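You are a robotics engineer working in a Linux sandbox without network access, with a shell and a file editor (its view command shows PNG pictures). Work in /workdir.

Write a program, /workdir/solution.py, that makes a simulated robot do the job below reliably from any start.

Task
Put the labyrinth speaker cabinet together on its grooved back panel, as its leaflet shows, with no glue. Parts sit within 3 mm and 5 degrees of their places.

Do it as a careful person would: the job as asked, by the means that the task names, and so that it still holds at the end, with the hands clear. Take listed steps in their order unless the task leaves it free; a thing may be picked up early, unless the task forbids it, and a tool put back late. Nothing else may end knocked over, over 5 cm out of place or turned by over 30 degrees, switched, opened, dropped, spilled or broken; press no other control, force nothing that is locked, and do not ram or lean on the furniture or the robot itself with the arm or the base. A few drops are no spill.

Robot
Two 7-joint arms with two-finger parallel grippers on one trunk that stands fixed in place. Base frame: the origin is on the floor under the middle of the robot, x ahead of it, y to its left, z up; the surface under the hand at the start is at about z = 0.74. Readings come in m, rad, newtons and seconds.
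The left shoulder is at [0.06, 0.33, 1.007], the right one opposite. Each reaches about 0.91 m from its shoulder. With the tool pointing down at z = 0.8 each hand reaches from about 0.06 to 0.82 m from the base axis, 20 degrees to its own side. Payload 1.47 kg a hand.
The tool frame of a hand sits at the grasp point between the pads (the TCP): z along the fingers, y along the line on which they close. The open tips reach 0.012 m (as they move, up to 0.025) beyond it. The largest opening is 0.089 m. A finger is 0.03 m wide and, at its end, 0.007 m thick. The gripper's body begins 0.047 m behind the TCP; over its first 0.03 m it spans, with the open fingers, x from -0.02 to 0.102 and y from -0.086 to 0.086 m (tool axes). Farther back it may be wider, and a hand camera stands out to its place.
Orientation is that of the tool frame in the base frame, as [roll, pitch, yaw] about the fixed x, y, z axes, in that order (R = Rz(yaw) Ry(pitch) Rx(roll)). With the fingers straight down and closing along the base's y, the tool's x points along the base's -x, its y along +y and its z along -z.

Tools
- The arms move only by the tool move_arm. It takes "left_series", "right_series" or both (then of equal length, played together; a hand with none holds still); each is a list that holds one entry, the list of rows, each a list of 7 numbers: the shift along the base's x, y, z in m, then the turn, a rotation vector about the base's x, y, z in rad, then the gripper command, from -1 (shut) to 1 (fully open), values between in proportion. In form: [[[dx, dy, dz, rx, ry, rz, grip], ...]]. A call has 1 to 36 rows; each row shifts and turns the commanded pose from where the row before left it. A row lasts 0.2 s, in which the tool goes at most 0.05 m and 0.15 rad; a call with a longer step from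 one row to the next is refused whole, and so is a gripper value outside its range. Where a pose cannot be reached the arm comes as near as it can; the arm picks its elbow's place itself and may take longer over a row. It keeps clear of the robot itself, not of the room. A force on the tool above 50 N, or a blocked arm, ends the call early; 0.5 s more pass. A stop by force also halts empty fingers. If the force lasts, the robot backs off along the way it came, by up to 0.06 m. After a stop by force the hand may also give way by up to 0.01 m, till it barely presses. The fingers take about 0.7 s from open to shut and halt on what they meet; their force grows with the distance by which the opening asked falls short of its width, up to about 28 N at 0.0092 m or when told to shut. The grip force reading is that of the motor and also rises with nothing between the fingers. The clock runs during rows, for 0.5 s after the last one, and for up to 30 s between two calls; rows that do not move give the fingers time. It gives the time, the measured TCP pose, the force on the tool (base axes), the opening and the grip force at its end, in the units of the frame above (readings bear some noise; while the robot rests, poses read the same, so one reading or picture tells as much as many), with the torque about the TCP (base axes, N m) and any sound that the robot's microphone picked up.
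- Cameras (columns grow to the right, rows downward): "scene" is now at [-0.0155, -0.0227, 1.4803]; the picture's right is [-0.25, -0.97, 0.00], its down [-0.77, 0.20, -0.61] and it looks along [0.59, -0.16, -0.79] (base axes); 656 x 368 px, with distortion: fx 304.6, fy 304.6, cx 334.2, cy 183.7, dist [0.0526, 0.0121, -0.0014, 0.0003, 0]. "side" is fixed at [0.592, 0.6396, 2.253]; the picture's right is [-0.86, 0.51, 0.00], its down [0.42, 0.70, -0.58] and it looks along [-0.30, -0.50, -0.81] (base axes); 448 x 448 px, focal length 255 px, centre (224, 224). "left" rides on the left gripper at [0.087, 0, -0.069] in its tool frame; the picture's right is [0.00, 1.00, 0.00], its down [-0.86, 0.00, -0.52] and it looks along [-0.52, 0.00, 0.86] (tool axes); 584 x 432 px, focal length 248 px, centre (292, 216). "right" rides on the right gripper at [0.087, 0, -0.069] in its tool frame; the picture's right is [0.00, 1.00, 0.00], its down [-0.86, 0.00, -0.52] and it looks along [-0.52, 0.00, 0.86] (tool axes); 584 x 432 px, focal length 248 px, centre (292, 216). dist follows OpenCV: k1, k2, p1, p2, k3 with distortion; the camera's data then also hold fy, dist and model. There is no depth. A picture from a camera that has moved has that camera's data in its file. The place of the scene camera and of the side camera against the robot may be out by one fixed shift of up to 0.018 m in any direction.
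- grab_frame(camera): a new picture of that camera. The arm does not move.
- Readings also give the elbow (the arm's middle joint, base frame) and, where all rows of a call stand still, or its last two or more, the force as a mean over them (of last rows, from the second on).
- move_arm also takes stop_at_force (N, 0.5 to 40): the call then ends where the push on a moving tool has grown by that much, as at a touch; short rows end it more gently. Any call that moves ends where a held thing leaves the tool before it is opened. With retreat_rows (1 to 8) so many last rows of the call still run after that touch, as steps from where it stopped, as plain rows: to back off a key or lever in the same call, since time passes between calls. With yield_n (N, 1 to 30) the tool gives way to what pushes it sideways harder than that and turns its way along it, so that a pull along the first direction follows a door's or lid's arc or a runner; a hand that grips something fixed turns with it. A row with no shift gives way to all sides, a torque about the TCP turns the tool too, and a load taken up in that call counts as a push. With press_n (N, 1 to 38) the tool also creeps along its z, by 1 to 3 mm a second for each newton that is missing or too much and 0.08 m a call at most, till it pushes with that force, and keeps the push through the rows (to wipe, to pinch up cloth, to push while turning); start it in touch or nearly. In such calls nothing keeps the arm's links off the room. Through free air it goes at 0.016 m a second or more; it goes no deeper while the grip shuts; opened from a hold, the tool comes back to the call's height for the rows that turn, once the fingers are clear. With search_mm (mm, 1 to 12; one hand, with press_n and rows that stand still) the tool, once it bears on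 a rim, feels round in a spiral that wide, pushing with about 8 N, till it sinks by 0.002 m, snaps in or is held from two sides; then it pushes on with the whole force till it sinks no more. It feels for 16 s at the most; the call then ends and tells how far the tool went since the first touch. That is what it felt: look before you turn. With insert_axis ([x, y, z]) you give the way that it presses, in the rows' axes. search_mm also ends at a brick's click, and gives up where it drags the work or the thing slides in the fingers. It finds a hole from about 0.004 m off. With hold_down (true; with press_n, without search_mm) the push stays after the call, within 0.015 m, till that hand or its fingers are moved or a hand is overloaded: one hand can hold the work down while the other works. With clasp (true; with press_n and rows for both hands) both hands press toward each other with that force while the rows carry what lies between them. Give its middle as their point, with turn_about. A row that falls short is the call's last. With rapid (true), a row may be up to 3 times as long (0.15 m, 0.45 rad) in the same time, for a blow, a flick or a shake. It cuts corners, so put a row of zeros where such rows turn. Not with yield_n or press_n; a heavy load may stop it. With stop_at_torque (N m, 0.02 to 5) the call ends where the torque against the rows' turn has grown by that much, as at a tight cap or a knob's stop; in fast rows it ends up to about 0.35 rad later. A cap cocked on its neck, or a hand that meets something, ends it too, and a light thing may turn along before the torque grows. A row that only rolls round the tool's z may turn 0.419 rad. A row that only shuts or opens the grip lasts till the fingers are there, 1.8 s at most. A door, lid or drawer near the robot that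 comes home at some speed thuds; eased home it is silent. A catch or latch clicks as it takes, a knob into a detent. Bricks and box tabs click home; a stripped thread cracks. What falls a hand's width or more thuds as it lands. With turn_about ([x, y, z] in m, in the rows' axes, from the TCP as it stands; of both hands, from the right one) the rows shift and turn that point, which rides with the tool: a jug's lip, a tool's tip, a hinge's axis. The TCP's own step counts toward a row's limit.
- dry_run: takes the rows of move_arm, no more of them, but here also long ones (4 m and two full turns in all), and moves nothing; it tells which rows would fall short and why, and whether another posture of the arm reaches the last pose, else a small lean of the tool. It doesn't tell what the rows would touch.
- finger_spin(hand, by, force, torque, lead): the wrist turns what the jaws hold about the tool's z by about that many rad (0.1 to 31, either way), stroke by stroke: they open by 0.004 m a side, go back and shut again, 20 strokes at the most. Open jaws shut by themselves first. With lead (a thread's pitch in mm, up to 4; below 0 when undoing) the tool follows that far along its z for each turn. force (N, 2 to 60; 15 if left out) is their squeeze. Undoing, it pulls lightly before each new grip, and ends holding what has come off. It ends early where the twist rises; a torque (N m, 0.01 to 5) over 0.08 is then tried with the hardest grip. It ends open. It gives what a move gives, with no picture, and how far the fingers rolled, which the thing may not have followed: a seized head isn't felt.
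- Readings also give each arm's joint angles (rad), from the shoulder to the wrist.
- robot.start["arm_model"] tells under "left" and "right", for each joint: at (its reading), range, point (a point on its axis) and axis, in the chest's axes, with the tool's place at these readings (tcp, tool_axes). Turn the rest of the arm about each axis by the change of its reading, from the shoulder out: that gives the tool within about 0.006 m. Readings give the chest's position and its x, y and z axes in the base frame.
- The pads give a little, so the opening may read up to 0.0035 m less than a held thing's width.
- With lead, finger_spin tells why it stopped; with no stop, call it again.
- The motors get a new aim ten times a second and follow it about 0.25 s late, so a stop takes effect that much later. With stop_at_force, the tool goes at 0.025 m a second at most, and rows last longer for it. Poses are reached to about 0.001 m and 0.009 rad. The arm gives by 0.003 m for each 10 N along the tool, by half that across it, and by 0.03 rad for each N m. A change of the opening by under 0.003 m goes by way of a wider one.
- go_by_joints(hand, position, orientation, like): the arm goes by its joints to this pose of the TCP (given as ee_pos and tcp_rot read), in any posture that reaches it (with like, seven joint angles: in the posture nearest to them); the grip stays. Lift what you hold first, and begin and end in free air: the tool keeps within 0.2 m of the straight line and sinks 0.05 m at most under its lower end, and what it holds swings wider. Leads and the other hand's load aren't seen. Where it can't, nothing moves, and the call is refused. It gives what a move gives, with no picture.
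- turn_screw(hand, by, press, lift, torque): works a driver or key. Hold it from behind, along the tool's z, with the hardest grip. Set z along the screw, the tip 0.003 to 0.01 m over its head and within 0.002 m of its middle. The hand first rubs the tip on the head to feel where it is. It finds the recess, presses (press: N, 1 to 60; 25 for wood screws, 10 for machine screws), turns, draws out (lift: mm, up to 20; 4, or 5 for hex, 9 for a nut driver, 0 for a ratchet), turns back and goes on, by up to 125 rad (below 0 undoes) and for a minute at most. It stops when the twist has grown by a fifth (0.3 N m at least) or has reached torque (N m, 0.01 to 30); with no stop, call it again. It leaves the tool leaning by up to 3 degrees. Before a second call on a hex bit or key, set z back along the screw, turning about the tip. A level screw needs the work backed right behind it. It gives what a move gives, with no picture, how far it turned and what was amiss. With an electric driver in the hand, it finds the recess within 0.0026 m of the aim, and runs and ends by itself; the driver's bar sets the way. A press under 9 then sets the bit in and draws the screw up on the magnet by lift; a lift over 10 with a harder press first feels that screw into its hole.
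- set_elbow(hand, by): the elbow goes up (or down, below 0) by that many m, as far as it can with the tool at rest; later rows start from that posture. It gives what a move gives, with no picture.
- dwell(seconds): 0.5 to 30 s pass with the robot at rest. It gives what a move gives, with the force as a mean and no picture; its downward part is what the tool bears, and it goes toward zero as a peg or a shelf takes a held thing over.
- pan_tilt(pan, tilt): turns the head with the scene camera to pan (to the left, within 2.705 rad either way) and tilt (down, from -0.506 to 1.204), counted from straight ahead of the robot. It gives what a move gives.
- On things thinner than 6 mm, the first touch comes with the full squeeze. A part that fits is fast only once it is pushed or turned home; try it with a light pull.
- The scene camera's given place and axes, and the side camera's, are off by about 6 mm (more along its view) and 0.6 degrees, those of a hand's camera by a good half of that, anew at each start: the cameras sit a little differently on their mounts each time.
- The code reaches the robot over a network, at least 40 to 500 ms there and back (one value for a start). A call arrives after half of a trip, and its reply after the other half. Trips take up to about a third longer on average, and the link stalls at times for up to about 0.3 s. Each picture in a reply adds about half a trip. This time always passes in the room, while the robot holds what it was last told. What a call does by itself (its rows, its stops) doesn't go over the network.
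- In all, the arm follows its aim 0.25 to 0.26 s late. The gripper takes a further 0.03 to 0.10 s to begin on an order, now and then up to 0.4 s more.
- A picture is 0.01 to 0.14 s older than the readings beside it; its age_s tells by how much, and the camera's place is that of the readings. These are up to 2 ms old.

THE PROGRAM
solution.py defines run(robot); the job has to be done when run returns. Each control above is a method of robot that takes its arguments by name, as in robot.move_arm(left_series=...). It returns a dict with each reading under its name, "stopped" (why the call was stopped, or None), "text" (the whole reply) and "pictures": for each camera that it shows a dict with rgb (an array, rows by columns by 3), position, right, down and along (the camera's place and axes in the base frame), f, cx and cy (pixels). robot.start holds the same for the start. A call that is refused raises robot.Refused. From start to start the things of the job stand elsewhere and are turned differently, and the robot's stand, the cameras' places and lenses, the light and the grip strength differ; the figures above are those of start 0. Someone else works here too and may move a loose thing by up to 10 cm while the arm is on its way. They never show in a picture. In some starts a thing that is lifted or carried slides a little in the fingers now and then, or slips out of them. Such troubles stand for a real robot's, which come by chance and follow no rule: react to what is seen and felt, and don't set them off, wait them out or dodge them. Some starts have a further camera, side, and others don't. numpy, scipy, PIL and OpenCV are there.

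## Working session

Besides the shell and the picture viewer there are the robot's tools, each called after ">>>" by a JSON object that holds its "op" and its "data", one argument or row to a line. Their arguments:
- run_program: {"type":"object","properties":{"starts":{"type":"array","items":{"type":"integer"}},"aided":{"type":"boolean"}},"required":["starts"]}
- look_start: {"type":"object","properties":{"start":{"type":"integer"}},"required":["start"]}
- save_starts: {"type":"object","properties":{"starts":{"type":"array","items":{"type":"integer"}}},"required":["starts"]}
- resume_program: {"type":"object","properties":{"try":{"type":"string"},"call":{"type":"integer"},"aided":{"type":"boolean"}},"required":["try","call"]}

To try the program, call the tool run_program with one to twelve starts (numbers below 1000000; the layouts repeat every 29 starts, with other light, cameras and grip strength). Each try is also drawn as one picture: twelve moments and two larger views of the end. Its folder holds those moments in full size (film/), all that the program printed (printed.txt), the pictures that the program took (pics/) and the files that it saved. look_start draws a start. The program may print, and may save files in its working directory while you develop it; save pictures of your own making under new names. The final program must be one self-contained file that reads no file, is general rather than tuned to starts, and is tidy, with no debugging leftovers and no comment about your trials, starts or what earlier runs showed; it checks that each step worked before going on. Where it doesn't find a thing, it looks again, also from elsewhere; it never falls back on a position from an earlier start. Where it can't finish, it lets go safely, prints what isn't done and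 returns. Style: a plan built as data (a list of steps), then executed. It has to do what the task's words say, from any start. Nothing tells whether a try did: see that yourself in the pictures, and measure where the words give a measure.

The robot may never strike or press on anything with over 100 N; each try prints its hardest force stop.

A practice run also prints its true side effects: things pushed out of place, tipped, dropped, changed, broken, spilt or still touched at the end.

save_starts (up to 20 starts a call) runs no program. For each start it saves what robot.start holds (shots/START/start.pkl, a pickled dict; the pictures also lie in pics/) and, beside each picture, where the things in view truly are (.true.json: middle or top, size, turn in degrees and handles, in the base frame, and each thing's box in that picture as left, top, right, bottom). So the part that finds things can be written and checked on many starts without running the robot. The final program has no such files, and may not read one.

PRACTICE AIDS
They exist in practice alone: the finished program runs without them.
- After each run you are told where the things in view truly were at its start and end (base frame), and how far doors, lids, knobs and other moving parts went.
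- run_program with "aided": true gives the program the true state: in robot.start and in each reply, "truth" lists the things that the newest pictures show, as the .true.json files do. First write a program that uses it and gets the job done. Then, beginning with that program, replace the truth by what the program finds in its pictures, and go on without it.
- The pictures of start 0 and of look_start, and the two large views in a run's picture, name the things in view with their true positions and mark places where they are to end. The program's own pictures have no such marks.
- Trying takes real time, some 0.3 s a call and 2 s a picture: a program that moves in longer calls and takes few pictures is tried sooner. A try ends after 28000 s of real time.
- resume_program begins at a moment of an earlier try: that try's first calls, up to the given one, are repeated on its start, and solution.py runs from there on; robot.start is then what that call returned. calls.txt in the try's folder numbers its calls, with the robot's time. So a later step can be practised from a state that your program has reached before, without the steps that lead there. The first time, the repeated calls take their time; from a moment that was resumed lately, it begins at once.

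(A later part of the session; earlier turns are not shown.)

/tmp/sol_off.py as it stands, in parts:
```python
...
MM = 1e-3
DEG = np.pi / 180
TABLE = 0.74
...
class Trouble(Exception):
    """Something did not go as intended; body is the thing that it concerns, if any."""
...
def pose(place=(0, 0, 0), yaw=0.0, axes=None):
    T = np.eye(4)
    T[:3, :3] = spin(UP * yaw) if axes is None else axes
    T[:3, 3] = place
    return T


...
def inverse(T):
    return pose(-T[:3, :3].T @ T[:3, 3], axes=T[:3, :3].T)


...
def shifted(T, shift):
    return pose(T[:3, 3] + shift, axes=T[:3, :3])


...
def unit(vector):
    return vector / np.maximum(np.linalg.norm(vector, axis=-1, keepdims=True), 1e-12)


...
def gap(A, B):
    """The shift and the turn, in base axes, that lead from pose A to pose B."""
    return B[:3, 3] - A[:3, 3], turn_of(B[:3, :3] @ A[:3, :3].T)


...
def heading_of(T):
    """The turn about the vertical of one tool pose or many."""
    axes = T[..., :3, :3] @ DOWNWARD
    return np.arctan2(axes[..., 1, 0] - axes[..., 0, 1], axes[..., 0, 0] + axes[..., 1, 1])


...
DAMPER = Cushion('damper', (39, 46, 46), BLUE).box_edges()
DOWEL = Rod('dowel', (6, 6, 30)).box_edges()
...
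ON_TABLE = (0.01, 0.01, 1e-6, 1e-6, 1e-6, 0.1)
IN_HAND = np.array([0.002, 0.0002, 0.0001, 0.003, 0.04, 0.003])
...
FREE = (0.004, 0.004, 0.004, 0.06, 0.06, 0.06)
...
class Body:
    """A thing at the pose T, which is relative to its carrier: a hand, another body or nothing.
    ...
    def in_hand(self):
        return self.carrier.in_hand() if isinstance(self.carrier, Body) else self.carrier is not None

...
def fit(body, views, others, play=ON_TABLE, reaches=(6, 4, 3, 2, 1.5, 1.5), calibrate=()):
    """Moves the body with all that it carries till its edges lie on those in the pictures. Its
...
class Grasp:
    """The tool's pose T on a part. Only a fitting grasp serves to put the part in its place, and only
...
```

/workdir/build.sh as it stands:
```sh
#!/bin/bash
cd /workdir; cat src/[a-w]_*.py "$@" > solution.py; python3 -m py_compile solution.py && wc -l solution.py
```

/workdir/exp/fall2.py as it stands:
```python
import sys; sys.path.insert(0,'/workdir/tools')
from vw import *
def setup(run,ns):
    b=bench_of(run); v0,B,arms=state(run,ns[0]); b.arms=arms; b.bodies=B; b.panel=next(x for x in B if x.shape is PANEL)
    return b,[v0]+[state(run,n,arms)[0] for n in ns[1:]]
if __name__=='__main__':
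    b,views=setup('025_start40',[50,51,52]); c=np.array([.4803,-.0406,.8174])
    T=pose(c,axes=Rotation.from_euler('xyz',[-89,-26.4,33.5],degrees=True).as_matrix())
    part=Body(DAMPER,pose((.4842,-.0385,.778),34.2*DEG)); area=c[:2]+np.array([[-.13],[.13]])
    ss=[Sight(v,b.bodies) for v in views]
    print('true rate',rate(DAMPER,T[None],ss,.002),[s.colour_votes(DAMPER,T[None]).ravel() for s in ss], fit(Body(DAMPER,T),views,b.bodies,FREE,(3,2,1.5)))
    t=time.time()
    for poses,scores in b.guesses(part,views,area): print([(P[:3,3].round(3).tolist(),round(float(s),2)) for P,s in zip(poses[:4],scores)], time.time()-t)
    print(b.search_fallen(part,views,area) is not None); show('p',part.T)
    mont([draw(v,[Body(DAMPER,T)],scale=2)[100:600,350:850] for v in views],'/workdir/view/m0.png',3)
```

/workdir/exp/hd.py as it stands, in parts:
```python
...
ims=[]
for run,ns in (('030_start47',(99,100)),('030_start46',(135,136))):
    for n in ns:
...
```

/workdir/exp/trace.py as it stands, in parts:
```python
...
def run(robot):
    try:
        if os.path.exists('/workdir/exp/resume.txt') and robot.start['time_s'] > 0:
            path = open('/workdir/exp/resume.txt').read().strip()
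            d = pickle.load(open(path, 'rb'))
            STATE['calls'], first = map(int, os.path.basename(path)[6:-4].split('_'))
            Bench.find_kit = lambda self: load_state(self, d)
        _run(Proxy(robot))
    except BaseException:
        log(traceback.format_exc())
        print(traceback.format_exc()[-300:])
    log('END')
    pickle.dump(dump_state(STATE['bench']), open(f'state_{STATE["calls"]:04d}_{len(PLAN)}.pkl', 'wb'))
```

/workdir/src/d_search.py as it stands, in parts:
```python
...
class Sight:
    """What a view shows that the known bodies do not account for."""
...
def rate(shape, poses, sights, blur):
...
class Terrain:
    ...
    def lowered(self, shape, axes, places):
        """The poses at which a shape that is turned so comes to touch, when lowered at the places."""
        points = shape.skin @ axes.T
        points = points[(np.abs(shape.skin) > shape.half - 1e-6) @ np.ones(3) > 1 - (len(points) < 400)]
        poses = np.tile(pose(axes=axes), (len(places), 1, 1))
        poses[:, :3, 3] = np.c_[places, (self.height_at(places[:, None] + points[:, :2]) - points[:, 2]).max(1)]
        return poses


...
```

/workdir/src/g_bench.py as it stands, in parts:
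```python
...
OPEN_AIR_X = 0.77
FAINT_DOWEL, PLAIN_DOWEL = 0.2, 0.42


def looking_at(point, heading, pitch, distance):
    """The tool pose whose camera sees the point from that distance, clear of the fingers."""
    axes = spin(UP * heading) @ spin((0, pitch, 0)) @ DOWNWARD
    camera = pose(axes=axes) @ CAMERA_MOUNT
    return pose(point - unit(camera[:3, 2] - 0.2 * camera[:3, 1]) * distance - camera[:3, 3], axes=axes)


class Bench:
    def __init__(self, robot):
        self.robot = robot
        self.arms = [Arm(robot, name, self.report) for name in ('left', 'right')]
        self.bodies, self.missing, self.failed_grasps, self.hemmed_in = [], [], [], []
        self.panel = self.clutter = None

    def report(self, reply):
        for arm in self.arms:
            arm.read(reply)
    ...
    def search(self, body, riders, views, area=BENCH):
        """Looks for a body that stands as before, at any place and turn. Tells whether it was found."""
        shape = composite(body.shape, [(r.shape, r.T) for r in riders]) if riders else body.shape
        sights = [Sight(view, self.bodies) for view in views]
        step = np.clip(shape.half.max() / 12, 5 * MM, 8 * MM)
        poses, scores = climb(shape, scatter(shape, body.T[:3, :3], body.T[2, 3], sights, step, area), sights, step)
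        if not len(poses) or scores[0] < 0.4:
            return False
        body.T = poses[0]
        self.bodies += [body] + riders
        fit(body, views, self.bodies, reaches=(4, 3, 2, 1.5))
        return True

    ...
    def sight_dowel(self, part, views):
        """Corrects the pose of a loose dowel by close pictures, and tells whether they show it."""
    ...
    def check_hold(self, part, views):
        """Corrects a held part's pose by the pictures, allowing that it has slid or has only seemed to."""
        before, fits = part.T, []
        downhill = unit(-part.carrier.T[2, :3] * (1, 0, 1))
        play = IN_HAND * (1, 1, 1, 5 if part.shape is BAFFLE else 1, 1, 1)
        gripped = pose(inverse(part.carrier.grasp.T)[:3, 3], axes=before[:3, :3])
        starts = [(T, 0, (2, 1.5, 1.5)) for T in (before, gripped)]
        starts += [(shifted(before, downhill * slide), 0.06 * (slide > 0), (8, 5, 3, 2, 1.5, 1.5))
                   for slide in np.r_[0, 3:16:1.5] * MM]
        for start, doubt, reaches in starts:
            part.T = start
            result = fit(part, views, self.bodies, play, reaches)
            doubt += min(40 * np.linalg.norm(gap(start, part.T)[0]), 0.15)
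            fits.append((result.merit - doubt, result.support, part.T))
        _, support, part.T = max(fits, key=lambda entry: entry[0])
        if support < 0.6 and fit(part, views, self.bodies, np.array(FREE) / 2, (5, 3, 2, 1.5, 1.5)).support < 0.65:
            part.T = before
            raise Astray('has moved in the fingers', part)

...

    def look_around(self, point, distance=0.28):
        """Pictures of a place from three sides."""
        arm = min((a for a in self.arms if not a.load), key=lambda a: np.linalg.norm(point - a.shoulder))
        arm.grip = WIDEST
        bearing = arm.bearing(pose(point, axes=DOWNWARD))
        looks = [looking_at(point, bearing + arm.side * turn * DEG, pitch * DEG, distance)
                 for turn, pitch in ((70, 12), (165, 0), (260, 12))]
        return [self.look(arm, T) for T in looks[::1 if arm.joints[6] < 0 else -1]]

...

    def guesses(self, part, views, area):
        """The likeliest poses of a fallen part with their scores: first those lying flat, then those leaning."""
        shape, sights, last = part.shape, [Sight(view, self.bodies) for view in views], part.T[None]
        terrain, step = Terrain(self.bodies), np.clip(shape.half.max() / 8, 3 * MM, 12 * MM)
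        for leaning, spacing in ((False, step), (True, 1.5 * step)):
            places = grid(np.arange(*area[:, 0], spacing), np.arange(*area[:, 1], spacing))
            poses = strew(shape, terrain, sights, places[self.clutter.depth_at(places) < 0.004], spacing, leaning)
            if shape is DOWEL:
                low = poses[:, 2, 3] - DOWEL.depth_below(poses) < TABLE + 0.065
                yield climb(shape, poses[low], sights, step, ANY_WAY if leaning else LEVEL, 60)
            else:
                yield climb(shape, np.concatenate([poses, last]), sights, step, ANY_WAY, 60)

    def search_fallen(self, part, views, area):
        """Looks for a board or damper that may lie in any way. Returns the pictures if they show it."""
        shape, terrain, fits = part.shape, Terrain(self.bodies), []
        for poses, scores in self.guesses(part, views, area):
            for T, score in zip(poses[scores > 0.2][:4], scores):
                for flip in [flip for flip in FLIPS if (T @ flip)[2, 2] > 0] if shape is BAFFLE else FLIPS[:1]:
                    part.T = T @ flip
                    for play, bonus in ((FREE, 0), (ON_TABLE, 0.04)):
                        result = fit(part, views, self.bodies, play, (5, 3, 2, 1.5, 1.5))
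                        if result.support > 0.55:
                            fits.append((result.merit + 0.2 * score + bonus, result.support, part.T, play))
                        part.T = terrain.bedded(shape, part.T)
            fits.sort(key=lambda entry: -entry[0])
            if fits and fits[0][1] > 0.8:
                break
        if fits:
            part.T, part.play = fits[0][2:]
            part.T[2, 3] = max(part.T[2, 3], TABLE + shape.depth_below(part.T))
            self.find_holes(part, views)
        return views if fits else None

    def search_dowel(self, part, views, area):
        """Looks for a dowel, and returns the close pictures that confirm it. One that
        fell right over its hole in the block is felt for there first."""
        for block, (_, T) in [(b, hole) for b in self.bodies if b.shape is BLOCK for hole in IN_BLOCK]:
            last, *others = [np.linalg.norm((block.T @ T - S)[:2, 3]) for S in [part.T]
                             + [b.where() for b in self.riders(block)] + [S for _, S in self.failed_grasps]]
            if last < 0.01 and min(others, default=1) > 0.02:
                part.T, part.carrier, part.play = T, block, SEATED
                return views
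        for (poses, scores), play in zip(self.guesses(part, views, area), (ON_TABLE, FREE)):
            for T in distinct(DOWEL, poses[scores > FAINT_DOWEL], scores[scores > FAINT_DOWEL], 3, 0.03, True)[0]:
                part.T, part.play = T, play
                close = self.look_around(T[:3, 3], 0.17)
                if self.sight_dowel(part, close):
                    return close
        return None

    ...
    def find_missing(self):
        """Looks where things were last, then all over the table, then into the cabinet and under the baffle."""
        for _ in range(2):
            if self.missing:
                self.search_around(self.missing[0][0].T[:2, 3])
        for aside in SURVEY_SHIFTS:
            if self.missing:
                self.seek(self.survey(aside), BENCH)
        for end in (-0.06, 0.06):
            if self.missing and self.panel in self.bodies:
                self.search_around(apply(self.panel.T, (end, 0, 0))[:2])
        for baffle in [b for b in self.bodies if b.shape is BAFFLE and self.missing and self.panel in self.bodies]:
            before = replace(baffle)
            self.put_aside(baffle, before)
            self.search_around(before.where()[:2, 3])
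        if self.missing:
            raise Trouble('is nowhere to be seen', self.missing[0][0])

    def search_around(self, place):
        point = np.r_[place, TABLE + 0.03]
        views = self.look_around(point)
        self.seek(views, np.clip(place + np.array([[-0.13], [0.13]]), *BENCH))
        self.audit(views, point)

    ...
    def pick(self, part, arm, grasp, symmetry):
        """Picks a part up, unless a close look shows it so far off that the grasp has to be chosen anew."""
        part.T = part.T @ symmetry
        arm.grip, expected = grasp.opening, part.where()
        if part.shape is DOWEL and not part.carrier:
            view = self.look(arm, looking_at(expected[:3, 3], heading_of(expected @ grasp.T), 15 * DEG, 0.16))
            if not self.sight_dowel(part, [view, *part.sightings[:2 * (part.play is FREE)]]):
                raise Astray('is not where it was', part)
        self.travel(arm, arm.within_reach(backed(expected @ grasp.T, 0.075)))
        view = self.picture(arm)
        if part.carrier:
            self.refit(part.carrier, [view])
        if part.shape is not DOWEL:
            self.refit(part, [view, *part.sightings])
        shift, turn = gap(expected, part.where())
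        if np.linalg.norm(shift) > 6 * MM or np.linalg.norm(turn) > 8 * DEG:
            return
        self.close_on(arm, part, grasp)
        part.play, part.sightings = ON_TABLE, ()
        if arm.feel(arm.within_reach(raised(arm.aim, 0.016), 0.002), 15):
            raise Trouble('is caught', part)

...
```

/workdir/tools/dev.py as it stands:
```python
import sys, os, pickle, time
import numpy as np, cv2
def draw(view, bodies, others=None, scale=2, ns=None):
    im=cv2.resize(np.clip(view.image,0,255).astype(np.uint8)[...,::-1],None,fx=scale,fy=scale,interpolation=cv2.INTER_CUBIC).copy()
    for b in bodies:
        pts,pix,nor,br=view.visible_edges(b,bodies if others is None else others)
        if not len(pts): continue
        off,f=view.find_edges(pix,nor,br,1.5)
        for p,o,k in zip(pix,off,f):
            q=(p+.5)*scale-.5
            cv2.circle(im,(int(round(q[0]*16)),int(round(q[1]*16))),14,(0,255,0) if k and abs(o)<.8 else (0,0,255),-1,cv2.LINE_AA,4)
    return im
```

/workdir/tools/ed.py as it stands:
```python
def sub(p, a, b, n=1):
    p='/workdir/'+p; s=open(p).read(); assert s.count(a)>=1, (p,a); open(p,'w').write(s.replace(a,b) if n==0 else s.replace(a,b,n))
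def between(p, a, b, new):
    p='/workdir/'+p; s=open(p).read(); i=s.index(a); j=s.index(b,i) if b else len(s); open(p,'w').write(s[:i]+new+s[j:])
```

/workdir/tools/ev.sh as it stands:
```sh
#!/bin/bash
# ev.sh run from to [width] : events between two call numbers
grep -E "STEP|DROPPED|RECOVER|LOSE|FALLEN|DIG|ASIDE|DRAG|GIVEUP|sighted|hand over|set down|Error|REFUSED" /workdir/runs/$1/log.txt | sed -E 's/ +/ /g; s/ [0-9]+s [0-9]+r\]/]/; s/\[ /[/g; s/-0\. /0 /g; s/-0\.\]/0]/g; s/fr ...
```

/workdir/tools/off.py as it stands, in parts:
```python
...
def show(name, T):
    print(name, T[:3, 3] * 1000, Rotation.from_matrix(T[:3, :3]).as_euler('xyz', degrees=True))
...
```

View /workdir/view/m0.png

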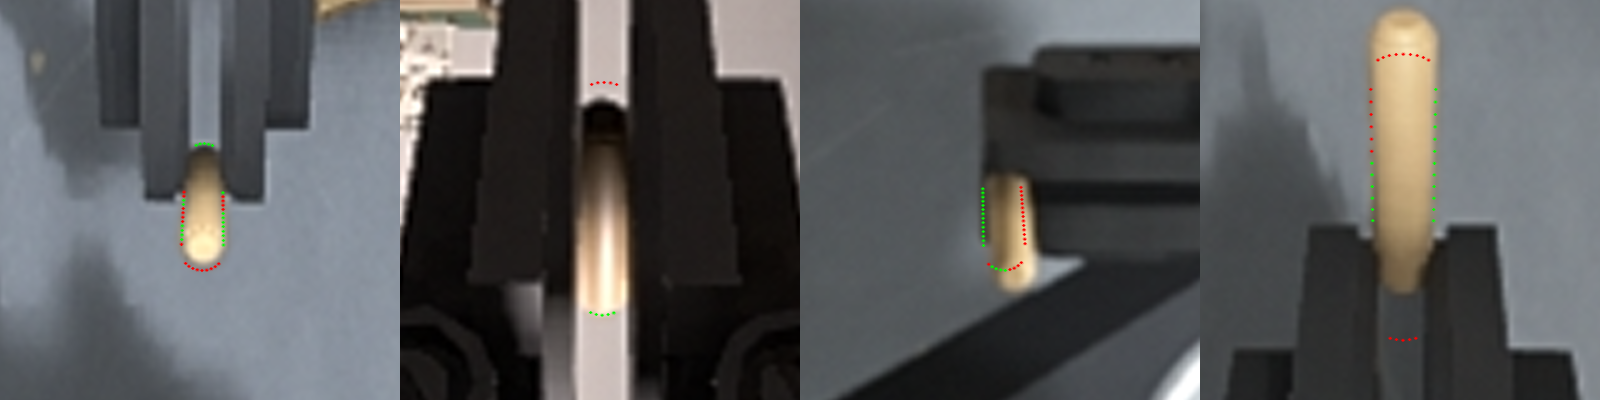

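```bash
cd /workdir && cat > /tmp/p.py <<'E'
import sys; sys.path.insert(0,'/workdir/tools')
from ed import *
g='/workdir/src/g_bench.py'; d='/workdir/src/d_search.py'
sub(g,"""        before, fits = part.T, []
        downhill = unit(-part.carrier.T[2, :3] * (1, 0, 1))
""","""        before, fits = part.T, []
        slides = np.outer(np.r_[0, 3:16:1.5], unit(-part.carrier.T[2, :3] * (1, 0, 1)))
        if part.shape is DOWEL:
            slides = np.outer((0, 3, -3, 6, -6), before[:3, 2] * (1, 0, 1))
""")
sub(g,"""        starts += [(shifted(before, downhill * slide), 0.06 * (slide > 0), (8, 5, 3, 2, 1.5, 1.5))
                   for slide in np.r_[0, 3:16:1.5] * MM]
""","""        starts += [(shifted(before, slide * MM), 0.06 * slide.any(), (8, 5, 3, 2, 1.5, 1.5)) for slide in slides]
""")
sub(g,"""    def look_around(self, point, distance=0.28):""","""    def look_around(self, point, distance=0.28, pitch=STEEP):""")
sub(g,"""        looks = [looking_at(point, bearing + arm.side * turn * DEG, pitch * DEG, distance)
                 for turn, pitch in ((70, 12), (165, 0), (260, 12))]
""","""        looks = [looking_at(point, bearing + arm.side * turn * DEG, lean, distance)
                 for turn, lean in ((70, pitch), (165, min(pitch, 0)), (260, pitch))]
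""")
sub(g,"""FAINT_DOWEL, PLAIN_DOWEL = 0.2, 0.42
""","""STEEP, SLANTING = 13 * DEG, -13 * DEG
FAINT_DOWEL, PLAIN_DOWEL = 0.2, 0.42
""")
sub(g,"""class Bench:
""","""def broadside(dowel):
    \"\"\"The pitch of a look that shows a dowel's length.\"\"\"
    return SLANTING if abs(dowel.T[2, 2]) > 0.7 else STEEP


class Bench:
""")
sub(g,"heading_of(expected @ grasp.T), 15 * DEG, 0.16))","heading_of(expected @ grasp.T), broadside(part), 0.16))")
sub(g,"""        self.panel = self.clutter = None
""","""        self.panel = self.clutter = None
        self.searched_in_vain = False
""")
sub(g,"""    def guesses(self, part, views, area):""","""    def guesses(self, part, sights, area):""")
sub(g,"""        shape, sights, last = part.shape, [Sight(view, self.bodies) for view in views], part.T[None]
""","""        shape, last = part.shape, part.T[None]
""")
sub(g,"""        for poses, scores in self.guesses(part, views, area):
""","""        for poses, scores in self.guesses(part, [Sight(view, self.bodies) for view in views], area):
""")
sub(g,"""        for (poses, scores), play in zip(self.guesses(part, views, area), (ON_TABLE, FREE)):
""","""        sights = [Sight(view, self.bodies) for view in views]
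        for play, (poses, scores) in zip((ON_TABLE, FREE)[:1 + self.searched_in_vain], self.guesses(part, sights, area)):
""")
sub(g,"""                close = self.look_around(T[:3, 3], 0.17)
                if self.sight_dowel(part, close):
""","""                close = self.look_around(T[:3, 3], 0.17, broadside(part))
                if self.sight_dowel(part, close) and (self.searched_in_vain and rate(DOWEL, part.T[None], sights, 0) > 0.1):
""".replace("(self.searched_in_vain and rate(DOWEL, part.T[None], sights, 0) > 0.1)","rate(DOWEL, part.T[None], sights, 0) > FAINT_DOWEL / 2"))
sub(g,"""        for _ in range(2):
            if self.missing:
                self.search_around(self.missing[0][0].T[:2, 3])
""","""        for pitch in (STEEP, SLANTING):
            if self.missing:
                self.search_around(self.missing[0][0].T[:2, 3], pitch)
""")
sub(g,"""        if self.missing:
            raise Trouble('is nowhere""","""        self.searched_in_vain = bool(self.missing)
        if self.missing:
            raise Trouble('is nowhere""")
sub(g,"""    def search_around(self, place):
        point = np.r_[place, TABLE + 0.03]
        views = self.look_around(point)
""","""    def search_around(self, place, pitch=STEEP):
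        point = np.r_[place, TABLE + 0.03]
        views = self.look_around(point, pitch=pitch)
""")
sub(d,"""        poses = np.tile(pose(axes=axes), (len(places), 1, 1))
""","""        points[:, :2] -= unit(points[:, :2]) * 0.15 * shape.half.min()
        poses = np.tile(pose(axes=axes), (len(places), 1, 1))
""")
E
python3 /tmp/p.py && ./build.sh && cat tools/off.py | head -30 && cat > exp/t1.py <<'E'
import sys; sys.path.insert(0,'/workdir/exp')
from fall2 import *
for run,ns in (('030_start47',(99,100)),('030_start46',(135,136)),('030_start47',(108,109)),('030_start47',(130,131))):
    b,views=setup(run,ns); p=next(x for x in b.bodies if x.in_hand()); p.carrier.grasp=Grasp(inverse(p.T),0,0,0,0,0); T=p.T.copy()
    try: b.check_hold(p,views)
    except Trouble as t: print(t)
    print(gap(T,p.T)[0]*1e3,gap(T,p.T)[1]/DEG,fit(replace(p),views,[x for x in b.bodies if x is not p],IN_HAND*1e-3,(1.5,)))
for ns in ((47,48,49),(50,51,52)):
    b,views=setup('030_start46',ns); part=Body(DAMPER,pose((.6103,-.0152,.778),-179.7*DEG)); area=part.T[:2,3]+np.array([[-.13],[.13]])
    print(b.search_fallen(part,views,area) is not None); show('p',part.T)
E
python3 exp/t1.py
```

```text
Traceback (most recent call last):
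  File "/tmp/p.py", line 4, in <module>
    sub(g,"""        before, fits = part.T, []
    ~~~^^^^^^^^^^^^^^^^^^^^^^^^^^^^^^^^^^^^^^^
  File "/workdir/tools/ed.py", line 2, in sub
    p='/workdir/'+p; s=open(p).read(); assert s.count(a)>=1, (p,a); open(p,'w').write(s.replace(a,b) if n==0 else s.replace(a,b,n))
                       ~~~~^^^
FileNotFoundError: [Errno 2] No such file or directory: '/workdir//workdir/src/g_bench.py'
python3.13: can't open file '/workdir/exp/t1.py': [Errno 2] No such file or directory
```

```bash
cd /workdir && sed -i "s#'/workdir/src/#'src/#g" /tmp/p.py && python3 /tmp/p.py && ./build.sh && cat tools/ed.py; cat tools/off.py | head -30 && cat > exp/t1.py <<'E'
import sys; sys.path.insert(0,'/workdir/exp')
from fall2 import *
for run,ns in (('030_start47',(99,100)),('030_start46',(135,136)),('030_start47',(108,109)),('030_start47',(130,131))):
    b,views=setup(run,ns); p=next(x for x in b.bodies if x.in_hand()); p.carrier.grasp=Grasp(inverse(p.T),0,0,0,0,0); T=p.T.copy()
    try: b.check_hold(p,views)
    except Trouble as t: print(t)
    print(gap(T,p.T)[0]*1e3,gap(T,p.T)[1]/DEG,fit(replace(p),views,[x for x in b.bodies if x is not p],IN_HAND*1e-3,(1.5,)))
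for ns in ((47,48,49),(50,51,52)):
    b,views=setup('030_start46',ns); part=Body(DAMPER,pose((.6103,-.0152,.778),-179.7*DEG)); area=part.T[:2,3]+np.array([[-.13],[.13]])
    print(b.search_fallen(part,views,area) is not None); show('p',part.T)
E
python3 exp/t1.py
```

```text
2122 solution.py
def sub(p, a, b, n=1):
    p='/workdir/'+p; s=open(p).read(); assert s.count(a)>=1, (p,a); open(p,'w').write(s.replace(a,b) if n==0 else s.replace(a,b,n))
def between(p, a, b, new):
    p='/workdir/'+p; s=open(p).read(); i=s.index(a); j=s.index(b,i) if b else len(s); open(p,'w').write(s[:i]+new+s[j:])
import sys, glob, pickle, time, types
sys.path.insert(0,'/workdir/tools')
src=''.join(open(f).read() for f in sorted(glob.glob('/workdir/src/[a-w]_*.py')))
open('/tmp/sol_off.py','w').write(src)
sys.path.insert(0,'/tmp')
from sol_off import *
import sol_off
from dev import draw
from mont import mont
np.set_printoptions(suppress=True, precision=2, linewidth=200)
def fake(name):
    a=Arm.__new__(Arm); a.name=name; a.side=1 if name=='left' else -1; a.shoulder=np.array([.06,.33*a.side,1.007]); a.mount=CAMERA_MOUNT.copy(); a.opening=a.grip=.089
    a.T=pose((.36,.56*a.side,1.05),axes=tool_axes(90*DEG*a.side)); return a
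def load(path):
    arms=[fake('left'),fake('right')]; views=[]
    for e in pickle.load(open(path,'rb')):
        for a in arms: a.T=e['T'][a.name]; a.opening=e['opening'][a.name]
        views.append(View(arms[e['arm']=='right'],e['picture'],arms))
    return arms,views
def show(name, T):
    print(name, T[:3, 3] * 1000, Rotation.from_matrix(T[:3, :3]).as_euler('xyz', degrees=True))
STARTS=[0,2,3,5,12,13,14,17,18,21,25,27]
[ 1.06 -0.01 -0.01] [-0.   -2.79 -0.  ] Fit(count=48, support=np.float64(0.6666666666666666), merit=np.float64(0.5787434468510934))
[ 5.3  -0.19 -0.36] [0.01 6.09 0.32] Fit(count=94, support=np.float64(0.6702127659574468), merit=np.float64(0.5980695790956924))
[-0.12 -0.06  0.  ] [-0.    1.51  0.01] Fit(count=50, support=np.float64(0.82), merit=np.float64(0.7615863910414395))
[ 0.49 -0.05 -0.04] [ 0.   -0.36  0.01] Fit(count=45, support=np.float64(0.8222222222222222), merit=np.float64(0.7415562208080839))
True
p [609.87 -49.97 778.  ] [-90.   -0.   -1.2]
True
p [609.85 -49.97 778.  ] [-90.    -0.    -1.09]
```

```bash
cd /workdir && echo '{"divider":0.25,"damper":0.4,"short wall":0.35,"long wall":0.45,"dowel":0.85,"baffle":0.8,"delay":[0.6,6.5],"setbacks":8}' > exp/drop.json && ./build.sh exp/trace.py exp/drop.py
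```

```text
2377 solution.py
```

>>> {"op": "run_program", "data": {
  "starts": [50,51,52,53],
  "aided": true
}}

```text
start 50: the program ran to its end; ended at 5480 s after 3306 calls; force stops 0; side effects: none; picture: runs/031_start50/film.png
truly, at the start (base frame, m): grooved back panel middle [0.456, 0.026, 0.747], turned 107.0 degrees; long wall middle [0.743, 0.225, 0.778], turned -93.0 degrees; long wall middle [0.703, 0.227, 0.778], turned -93.0 degrees; short wall middle [0.663, 0.228, 0.778], turned -93.0 degrees; short wall middle [0.623, 0.23, 0.778], turned -93.0 degrees; walnut divider middle [0.583, 0.232, 0.778], turned -93.0 degrees; walnut divider middle [0.543, 0.234, 0.778], turned -93.0 degrees; walnut divider middle [0.504, 0.236, 0.778], turned -93.0 degrees; foam damper middle [0.649, -0.151, 0.763], turned -171.0 degrees; foam damper middle [0.898, -0.256, 0.763], turned 6.0 degrees; short dowel middle [0.722, -0.21, 0.764], turned -89.0 degrees; short dowel middle [0.723, -0.246, 0.764], turned -89.0 degrees; short dowel middle [0.723, -0.282, 0.764], turned -89.0 degrees; short dowel middle [0.724, -0.318, 0.764], turned -89.0 degrees; bamboo baffle middle [0.536, -0.356, 0.774], turned -112.0 degrees; yellow capacitor middle [0.36, -0.705, 0.75], turned -6.0 degrees
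truly, at the end (base frame, m): grooved back panel middle [0.443, 0.033, 0.747], turned 105.0 degrees; long wall middle [0.376, 0.015, 0.779], turned 105.0 degrees; long wall middle [0.509, 0.052, 0.779], turned 105.0 degrees; short wall middle [0.414, 0.138, 0.779], turned -165.0 degrees; short wall middle [0.471, -0.072, 0.779], turned -165.0 degrees; walnut divider middle [0.443, 0.102, 0.779], turned -165.0 degrees; walnut divider middle [0.422, 0.04, 0.779], turned -165.0 degrees; walnut divider middle [0.471, 0.001, 0.779], turned -165.0 degrees; foam damper middle [0.447, 0.02, 0.778], turned -75.0 degrees; foam damper middle [0.434, 0.07, 0.778], turned -75.0 degrees; short dowel middle [0.353, -0.09, 0.743], turned 132.0 degrees; bamboo baffle middle [0.536, -0.356, 0.774], turned -112.0 degrees; black banana plug middle [0.53, 0.605, 0.746], turned -90.0 degrees; blue banana plug middle [0.53, 0.565, 0.746], turned -90.0 degrees; black banana plug middle [0.53, 0.645, 0.746], turned -90.0 degrees; blue banana plug middle [0.53, 0.525, 0.746], turned -90.0 degrees
second divider: the divider is not where it was
second damper: the damper does not come between the fingers
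second damper: the damper does not come between the fingers
second damper: the damper does not come between the fingers
second damper: the damper has left the fingers
first dowel: the dowel is not in its hole
second dowel: the dowel has left the fingers
third dowel: the dowel has left the fingers
fourth dowel: the dowel is not in its hole
fourth dowel: the dowel is hemmed in
fourth dowel: the dowel does not come between the fingers
first long wall: the dowel does not come between the fingers
first long wall: the dowel does not come between the fingers
first long wall: the dowel does not come between the fingers
first long wall: the dowel does not come between the fingers
first long wall: the dowel does not come between the fingers
first long wall: the dowel is nowhere to be seen
second divider: the divider has moved in the fingers
second divider: the back panel is not where it was
second dowel: the dowel is hemmed in
second dowel: the dowel is hemmed in
second dowel: the dowel is hemmed in
second dowel: the dowel is hemmed in
second dowel: the dowel is hemmed in
second dowel: the dowel is hemmed in
second dowel: the dowel is hemmed in
second dowel: the dowel is hemmed in
first dowel: the dowel is hemmed in
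first dowel: the dowel does not come between the fingers
first long wall: the long wall is upside down
first long wall: the long wall is upside down
first short wall: the short wall does not come between the fingers
first dowel: the dowel does not come between the fingers
first dowel: the dowel does not come between the fingers
first dowel: the dowel does not come between the fingers
first dowel: the dowel does not come between the fingers
first dowel: the dowel is hemmed in
first dowel: the dowel is hemmed in
first dowel: the dowel lies where the fingers cannot get at it
Cannot go on: min() iterable argument is empty
Not done: fourth dowel

start 51: the program ran to its end; ended at 2761 s after 1672 calls; force stops 0; side effects: none; picture: runs/031_start51/film.png
truly, at the start (base frame, m): grooved back panel middle [0.413, -0.188, 0.747], turned 17.0 degrees; long wall middle [0.709, 0.187, 0.778], turned -75.0 degrees; long wall middle [0.67, 0.176, 0.778], turned -75.0 degrees; short wall middle [0.632, 0.165, 0.778], turned -75.0 degrees; short wall middle [0.593, 0.155, 0.778], turned -75.0 degrees; walnut divider middle [0.554, 0.144, 0.778], turned -75.0 degrees; walnut divider middle [0.516, 0.133, 0.778], turned -75.0 degrees; walnut divider middle [0.477, 0.123, 0.778], turned -75.0 degrees; foam damper middle [0.615, -0.082, 0.763], turned -106.0 degrees; foam damper middle [0.724, -0.18, 0.763], turned 88.0 degrees; short dowel middle [0.616, -0.177, 0.764], turned -70.0 degrees; short dowel middle [0.629, -0.211, 0.764], turned -70.0 degrees; short dowel middle [0.641, -0.245, 0.764], turned -70.0 degrees; short dowel middle [0.654, -0.279, 0.764], turned -70.0 degrees; bamboo baffle middle [0.566, -0.469, 0.774], turned -77.0 degrees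; panel rack middle [0.593, 0.155, 0.75], turned -75.0 degrees
truly, at the end (base frame, m): grooved back panel middle [0.414, -0.2, 0.747], turned 16.0 degrees; long wall middle [0.395, -0.133, 0.779], turned 16.0 degrees; long wall middle [0.433, -0.266, 0.779], turned 16.0 degrees; short wall middle [0.519, -0.17, 0.779], turned -74.0 degrees; short wall middle [0.309, -0.229, 0.779], turned -74.0 degrees; walnut divider middle [0.6, -0.03, 0.77], turned 120.0 degrees; walnut divider middle [0.417, -0.18, 0.779], turned -74.0 degrees; foam damper middle [0.396, -0.205, 0.778], turned -164.0 degrees; short dowel middle [0.351, -0.29, 0.808], turned -59.0 degrees; short dowel middle [0.313, -0.157, 0.808], turned -91.0 degrees; bamboo baffle middle [0.414, -0.201, 0.815], turned 16.0 degrees; black banana plug middle [0.53, 0.545, 0.746], turned -90.0 degrees; black banana plug middle [0.53, 0.505, 0.746], turned -90.0 degrees; blue banana plug middle [0.53, 0.465, 0.746], turned -90.0 degrees; panel rest middle [0.565, -0.464, 0.754], turned -77.0 degrees; black lead middle [0.654, 0.525, 0.742]
first damper: the damper has left the fingers
first damper: the damper does not sit in its place
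second damper: the damper is not where it was
first short wall: the short wall has left the fingers
first dowel: the dowel is not in its hole
fourth dowel: the dowel is not in its hole
fourth dowel: the dowel is hemmed in
first long wall: the dowel is hemmed in
third divider: the dowel is hemmed in
third divider: the divider is not where it was
first divider: the divider does not come between the fingers
first divider: the back panel is not where it was
first divider: the back panel is not where it was
first divider: the back panel is not where it was
first divider: the back panel is not where it was
first divider: the back panel is not where it was
first divider: the divider has moved in the fingers
first divider: the divider has moved in the fingers
first divider: the back panel is not where it was
first long wall: the long wall is not where it was
fourth dowel: the dowel does not come between the fingers
fourth dowel: the dowel does not come between the fingers
The cabinet is assembled.

start 52: the program ran to its end; ended at 2224 s after 1184 calls; force stops 0; side effects: none; picture: runs/031_start52/film.png
truly, at the start (base frame, m): grooved back panel middle [0.53, -0.081, 0.747], turned -53.0 degrees; long wall middle [0.684, 0.228, 0.778], turned -98.0 degrees; long wall middle [0.645, 0.234, 0.778], turned -98.0 degrees; short wall middle [0.605, 0.24, 0.778], turned -98.0 degrees; short wall middle [0.565, 0.246, 0.778], turned -98.0 degrees; walnut divider middle [0.526, 0.251, 0.778], turned -98.0 degrees; walnut divider middle [0.486, 0.257, 0.778], turned -98.0 degrees; walnut divider middle [0.447, 0.263, 0.778], turned -98.0 degrees; foam damper middle [0.731, -0.024, 0.763], turned 110.0 degrees; foam damper middle [0.466, 0.109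, 0.763], turned -49.0 degrees; short dowel middle [0.713, -0.249, 0.764], turned -91.0 degrees; short dowel middle [0.712, -0.285, 0.764], turned -91.0 degrees; short dowel middle [0.712, -0.321, 0.764], turned -91.0 degrees; short dowel middle [0.711, -0.357, 0.764], turned -91.0 degrees; bamboo baffle middle [0.526, -0.38, 0.774], turned -70.0 degrees; blue terminal pack middle [0.48, -0.705, 0.75], turned -3.0 degrees
truly, at the end (base frame, m): grooved back panel middle [0.529, -0.076, 0.747], turned -54.0 degrees; long wall middle [0.584, -0.034, 0.779], turned 126.0 degrees; long wall middle [0.473, -0.116, 0.779], turned 126.0 degrees; short wall middle [0.594, -0.163, 0.779], turned -144.0 degrees; short wall middle [0.464, 0.012, 0.779], turned -144.0 degrees; walnut divider middle [0.551, -0.137, 0.779], turned -144.0 degrees; walnut divider middle [0.551, -0.074, 0.779], turned 36.0 degrees; walnut divider middle [0.491, -0.056, 0.779], turned -144.0 degrees; foam damper middle [0.55, -0.105, 0.778], turned -54.0 degrees; foam damper middle [0.52, -0.065, 0.778], turned -54.0 degrees; short dowel middle [0.534, 0.034, 0.808], turned -69.0 degrees; short dowel middle [0.423, -0.048, 0.808], turned -39.0 degrees; bamboo baffle middle [0.529, -0.076, 0.815], turned -54.0 degrees; black banana plug middle [0.53, 0.605, 0.746], turned -90.0 degrees; blue banana plug middle [0.53, 0.565, 0.746], turned -90.0 degrees; black banana plug middle [0.53, 0.645, 0.746], turned -90.0 degrees
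second damper: the damper is not where it was
second damper: the damper has moved in the fingers
second short wall: the back panel is not clear for the short wall
first long wall: the long wall does not sit in its place
first dowel: the dowel has left the fingers
first dowel: the dowel does not come between the fingers
first dowel: the dowel is hemmed in
first dowel: the dowel is hemmed in
first dowel: the dowel is hemmed in
second dowel: the dowel has left the fingers
second dowel: the dowel does not come between the fingers
third dowel: the dowel has left the fingers
fourth dowel: the dowel has left the fingers
baffle: the baffle has left the fingers
The cabinet is assembled.

start 53: the program ran to its end; ended at 2628 s after 1279 calls; force stops 0; side effects: none; picture: runs/031_start53/film.png
truly, at the start (base frame, m): grooved back panel middle [0.585, -0.07, 0.747], turned -90.0 degrees; long wall middle [0.723, 0.237, 0.778], turned -90.0 degrees; long wall middle [0.683, 0.237, 0.778], turned -90.0 degrees; short wall middle [0.643, 0.237, 0.778], turned -90.0 degrees; short wall middle [0.603, 0.237, 0.778], turned -90.0 degrees; walnut divider middle [0.563, 0.237, 0.778], turned -90.0 degrees; walnut divider middle [0.523, 0.237, 0.778], turned -90.0 degrees; walnut divider middle [0.483, 0.237, 0.778], turned -90.0 degrees; foam damper middle [0.422, -0.108, 0.763], turned -50.0 degrees; foam damper middle [0.764, -0.055, 0.763], turned 48.0 degrees; short dowel middle [0.71, -0.234, 0.764], turned -92.0 degrees; short dowel middle [0.709, -0.27, 0.764], turned -92.0 degrees; short dowel middle [0.707, -0.306, 0.764], turned -92.0 degrees; short dowel middle [0.705, -0.342, 0.764], turned -92.0 degrees; bamboo baffle middle [0.51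, -0.383, 0.774], turned -64.0 degrees; yellow capacitor middle [0.36, -0.705, 0.75], turned -6.0 degrees
truly, at the end (base frame, m): grooved back panel middle [0.584, -0.054, 0.747], turned -89.0 degrees; long wall middle [0.723, 0.237, 0.778], turned -90.0 degrees; long wall middle [0.683, 0.237, 0.778], turned -90.0 degrees; short wall middle [0.583, -0.14, 0.765], turned 1.0 degrees; short wall middle [0.391, 0.09, 0.77], turned 0.0 degrees; walnut divider middle [0.566, -0.094, 0.768], turned -179.0 degrees; walnut divider middle [0.604, -0.059, 0.78], turned -179.0 degrees; walnut divider middle [0.39, -0.12, 0.77], turned 0.0 degrees; foam damper middle [0.395, -0.001, 0.763], turned -1.0 degrees; foam damper middle [0.329, -0.06, 0.763], turned 30.0 degrees; short dowel middle [0.71, -0.234, 0.764], turned -92.0 degrees; short dowel middle [0.709, -0.27, 0.764], turned -92.0 degrees; bamboo baffle middle [0.483, 0.237, 0.766], turned 150.0 degrees; black banana plug middle [0.53, 0.605, 0.746], turned -90.0 degrees; blue banana plug middle [0.53, 0.565, 0.746], turned -90.0 degrees; black banana plug middle [0.53, 0.645, 0.746], turned -90.0 degrees
first divider: the divider has left the fingers
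first short wall: the short wall is not where it was
first short wall: the short wall is hemmed in
second short wall: the short wall is not where it was
second short wall: the short wall is hemmed in
second short wall: the short wall is not where it was
second short wall: the short wall is hemmed in
third divider: the short wall does not come between the fingers
second divider: the damper is hemmed in
second divider: the damper is nowhere to be seen
first divider: the damper is nowhere to be seen
first divider: the divider is not where it was
first divider: the short wall does not come between the fingers
first divider: the short wall does not come between the fingers
first divider: the divider is hemmed in
first divider: the short wall is hemmed in
first divider: the short wall lies where the fingers cannot get at it
first divider: the divider is hemmed in
second divider: the short wall is hemmed in
second divider: the short wall is hemmed in
second divider: the short wall is hemmed in
second divider: the short wall lies where the fingers cannot get at it
second divider: the short wall is hemmed in
second divider: the short wall is hemmed in
second divider: the short wall is hemmed in
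second divider: the short wall lies where the fingers cannot get at it
second divider: the short wall is hemmed in
third divider: the short wall is hemmed in
third divider: the short wall is hemmed in
third divider: the short wall is hemmed in
third divider: the short wall lies where the fingers cannot get at it
third divider: the short wall is hemmed in
third divider: the short wall is hemmed in
third divider: the short wall is hemmed in
third divider: the short wall lies where the fingers cannot get at it
third divider: the short wall is hemmed in
first damper: the short wall is hemmed in
first damper: the short wall is hemmed in
first damper: the short wall is hemmed in
first damper: the short wall lies where the fingers cannot get at it
first damper: the short wall is hemmed in
first damper: the short wall is hemmed in
first damper: the short wall is hemmed in
first damper: the short wall lies where the fingers cannot get at it
first damper: the short wall is hemmed in
Cannot go on: the short wall is hemmed in
Not done: first damper, second damper, first short wall, second short wall, first long wall, second long wall, first dowel, second dowel, third dowel, fourth dowel, baffle
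```

```bash
cd /workdir; tools/ev.sh 031_start53 0 9999 150 | head -42; echo ======; tools/ev.sh 031_start51 0 9999 150 | grep -v "sighted.*False" | sed -n '1,200p' | awk '/fourth dowel/{f=1} f' | head -50
```

```text
[55] STEP first divider
[68] DROPPED divider [561.2 -16.2 860.8] [11.2 -1. 6.9] in panel [-53.6 -23.8 113.3]
[68] Astray the divider has left the fingers
[79] FALLEN divider v[18, 19, 20] -> [565.1 93.4 744.5] [-90. 0. 158.8] 7s ('flat', 0.98) TRUE [565. 94. 744.] yaw 159.0 tilt 90
[89] move hand over [386.8 3.3 903.8] [-45. 0. -151.4] value 14.9
[219] STEP second damper
[230] move set down [420. 0. 763.] [0. 0. 0.] value 7.7
[265] STEP first short wall
[278] DROPPED short wall [586.5 35.2 859.4] [12. 0.1 0.2] in panel [-104.6 1.3 111.9]
[285] Trouble the short wall is not where it was
[294] LOSE short wall [585.2 39.4 779. ] [0 0. 0.]
[304] FALLEN short wall v[56, 57, 58] -> [591.1 14.4 761. ] [-90. 0 -179.7] 3s ('flat', 0.99) TRUE [591. 14. 761.] yaw -180.0 tilt 90
[304] Blocked the short wall is hemmed in
[304] DRAG short wall left [591.1 14.4 791. ] [180. 0. -150.] [-0.1 25. 0. ]
[308] LOSE short wall [591.1 14.4 761. ] [-90. 0 -179.7]
[309] NoneType None
[320] FALLEN short wall v[59, 60, 61] -> [590.8 34.8 761. ] [-90. 0. -1.1] 3s ('flat', 0.96) TRUE [591. 35. 761.] yaw 179.0 tilt 90
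[329] move hand over [402.6 135.1 904.3] [45. 0.1 -28.7] value 15.2
[366] STEP second short wall
[382] DROPPED short wall [587.4 -175.5 800.9] [11.5 -0.2 -179.9] in panel [106.4 1.5 53.4]
[389] Trouble the short wall is not where it was
[401] LOSE short wall [585.5 -179. 779. ] [0. 0 -180.]
[410] FALLEN short wall v[76, 77, 78] -> [487.3 -294.2 774.7] [-90.3 -0.7 26.1] 7s ('free', 0.67) TRUE [584. -159. 771.] yaw 0.0 tilt 57
[410] Blocked the short wall is hemmed in
[410] DIG [('baffle', [510.0, -383.0, 774.0])]
[410] ASIDE baffle
[427] ASIDE short wall
[430] Trouble the short wall is not where it was
[439] LOSE short wall [487. -294.3 774.2] [89.8 -0.6 26. ]
[448] FALLEN short wall v[85, 86, 87] -> [583.2 -161.9 767.8] [-72.8 -3. -0.6] 5s ('free', 0.7) TRUE [584. -159. 771.] yaw 0.0 tilt 57
[448] Blocked the short wall is hemmed in
[448] DRAG short wall right [583.2 -161.9 797.8] [180. 0. -90.] [-25.5 -43. 0. ]
[452] LOSE short wall [583.2 -161.9 767.8] [-72.8 -3. -0.6]
[453] NoneType None
[462] FALLEN short wall v[88, 89, 90] -> None 7s None TRUE [584. -159. 770.] yaw 0.0 tilt 59
[462] LOSE divider [566.9 -131.6 779. ] [-0.1 0. 0. ]
[471] FALLEN short wall v[91, 92, 93] -> [584. -138.6 781.2] [-36.9 -0.3 0 ] 5s ('free', 0.57) TRUE [584. -159. 770.] yaw 0.0 tilt 59
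[471] FALLEN divider v[91, 92, 93] -> None 6s None TRUE [567. -126. 779.] yaw -180.0 tilt 11
[471] LOSE damper [585.3 -55.6 777.6] [-0.4 -0.3 -90.1]
[494] FALLEN divider v[94, 95, 96, 97, 98, 99] -> [522.9 -392.7 786.6] [137.2 1. 25.5] 59s ('free', 0.66) TRUE [567. -126. 779.] yaw -180.0 tilt 11
[494] FALLEN damper v[94, 95, 96, 97, 98, 99] -> [585.8 -51.5 779.8] [0. -3.4 -87.4] 7s ('free', 0.81) TRUE [586. -52. 780.] yaw -90.0 tilt 8
[494] STEP third divider
======
[687] STEP fourth dowel
[703] DROPPED dowel [313.1 -146.2 859.8] [0.2 16.1 16.8] in panel [-81.7 68.9 112.3]
[710] Astray the dowel is not in its hole
[729] sighted [117, 118, 119] True [337.5 -166.6 758. ] [169.3 -90. 0. ] [9.3] TRUE [339. -167. 758.] yaw -100.0 tilt 90
[729] FALLEN dowel v[114, 115, 116] -> [337.5 -166.6 758. ] [169.3 -90. 0. ] 11s ('flat', 0.59) TRUE [339. -167. 758.] yaw -100.0 tilt 90
[729] Blocked the dowel is hemmed in
[729] DRAG dowel left [346.4 -168.3 785. ] [180. 0. -45.] [-16.3 -19. 0. ]
[737] LOSE dowel [337.5 -166.6 758. ] [169.3 -90. 0. ]
[738] NoneType None
[759] sighted [123, 124, 125] True [337.1 -172.4 758. ] [171.2 -90. 0. ] [8.6] TRUE [339. -173. 758.] yaw -99.0 tilt 90
[759] FALLEN dowel v[120, 121, 122] -> [337.1 -172.4 758. ] [171.2 -90. 0. ] 10s ('flat', 0.3) TRUE [339. -173. 758.] yaw -99.0 tilt 90
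[759] STEP first long wall
[759] ASIDE dowel
[759] Blocked the dowel is hemmed in
[759] DRAG dowel left [337.1 -172.4 785. ] [-180. 0. -165.] [-11.2 -4.3 0. ]
[766] LOSE dowel [337.1 -172.4 758. ] [171.2 -90. 0. ]
[767] NoneType None
[790] sighted [129, 130, 131] True [337.9 -174.4 758. ] [-8.6 -90. 0. ] [9.1] TRUE [337. -175. 758.] yaw -99.0 tilt 90
[790] FALLEN dowel v[126, 127, 128] -> [337.9 -174.4 758. ] [-8.6 -90. 0. ] 12s ('flat', 0.63) TRUE [337. -175. 758.] yaw -99.0 tilt 90
[790] STEP third divider
[790] ASIDE dowel
[790] Blocked the dowel is hemmed in
[790] DIG [('divider', [379.0, -219.0, 779.0])]
[790] ASIDE divider
[796] Trouble the divider is not where it was
[807] LOSE divider [379.5 -218.5 778.9] [0 0.1 -73.3]
[807] LOSE long wall [391.1 -122.6 779. ] [0 0. 16.6]
[817] FALLEN divider v[136, 137, 138] -> [416.4 -126.7 822.1] [25. 7.1 19.7] 15s ('free', 0.64) TRUE [417. -173. 779.] yaw -72.0 tilt 0
[817] FALLEN long wall v[136, 137, 138] -> [390.2 -128.8 779. ] [-2. 0 17.8] 1s ('free', 1.0) TRUE [390. -128. 779.] yaw 18.0 tilt 0
[817] STEP first divider
[817] ASIDE divider
[828] Trouble the divider does not come between the fingers
[839] LOSE divider [419.2 -125.5 824.2] [-26.3 -2.7 -161.5]
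[848] FALLEN divider v[143, 144, 145] -> [375.8 -226. 778.8] [5.3 -0.3 -71.9] 3s ('free', 0.93) TRUE [377. -225. 779.] yaw -72.0 tilt 8
[848] ASIDE divider
[867] ASIDE long wall
[883] ASIDE dowel
[886] sighted [150] True [337.9 -174.7 758. ] [171.2 -90. 0. ] [10.] TRUE [337. -175. 758.] yaw -99.0 tilt 90
[897] move hand over [360.1 90.1 904.5] [90. -45. -118.6] value 16.9
[911] move hand over [360. 89.8 904.5] [89.9 -45. 61.4] value 16.9
[929] move hand over [360.3 90. 904.4] [90. -45. -118.6] value 17.0
[975] Trouble the back panel is not where it was
[988] LOSE back panel [410.5 -189. 747.5] [0. 0 16.5]
[997] LOSE back panel [410.5 -186.3 747.5] [0. 0 14.2]
[1006] LOSE back panel [417.9 -219. 747.5] [0. 0 -163.4]
[1042] Trouble the back panel is not where it was
[1055] LOSE back panel [411.3 -192.3 747.5] [0. 0 17.3]
[1073] LOSE back panel [417. -213.6 747.5] [0. 0 -163.3]
[1109] Trouble the back panel is not where it was
[1122] LOSE back panel [411. -188.5 747.5] [0. 0 16.6]
```

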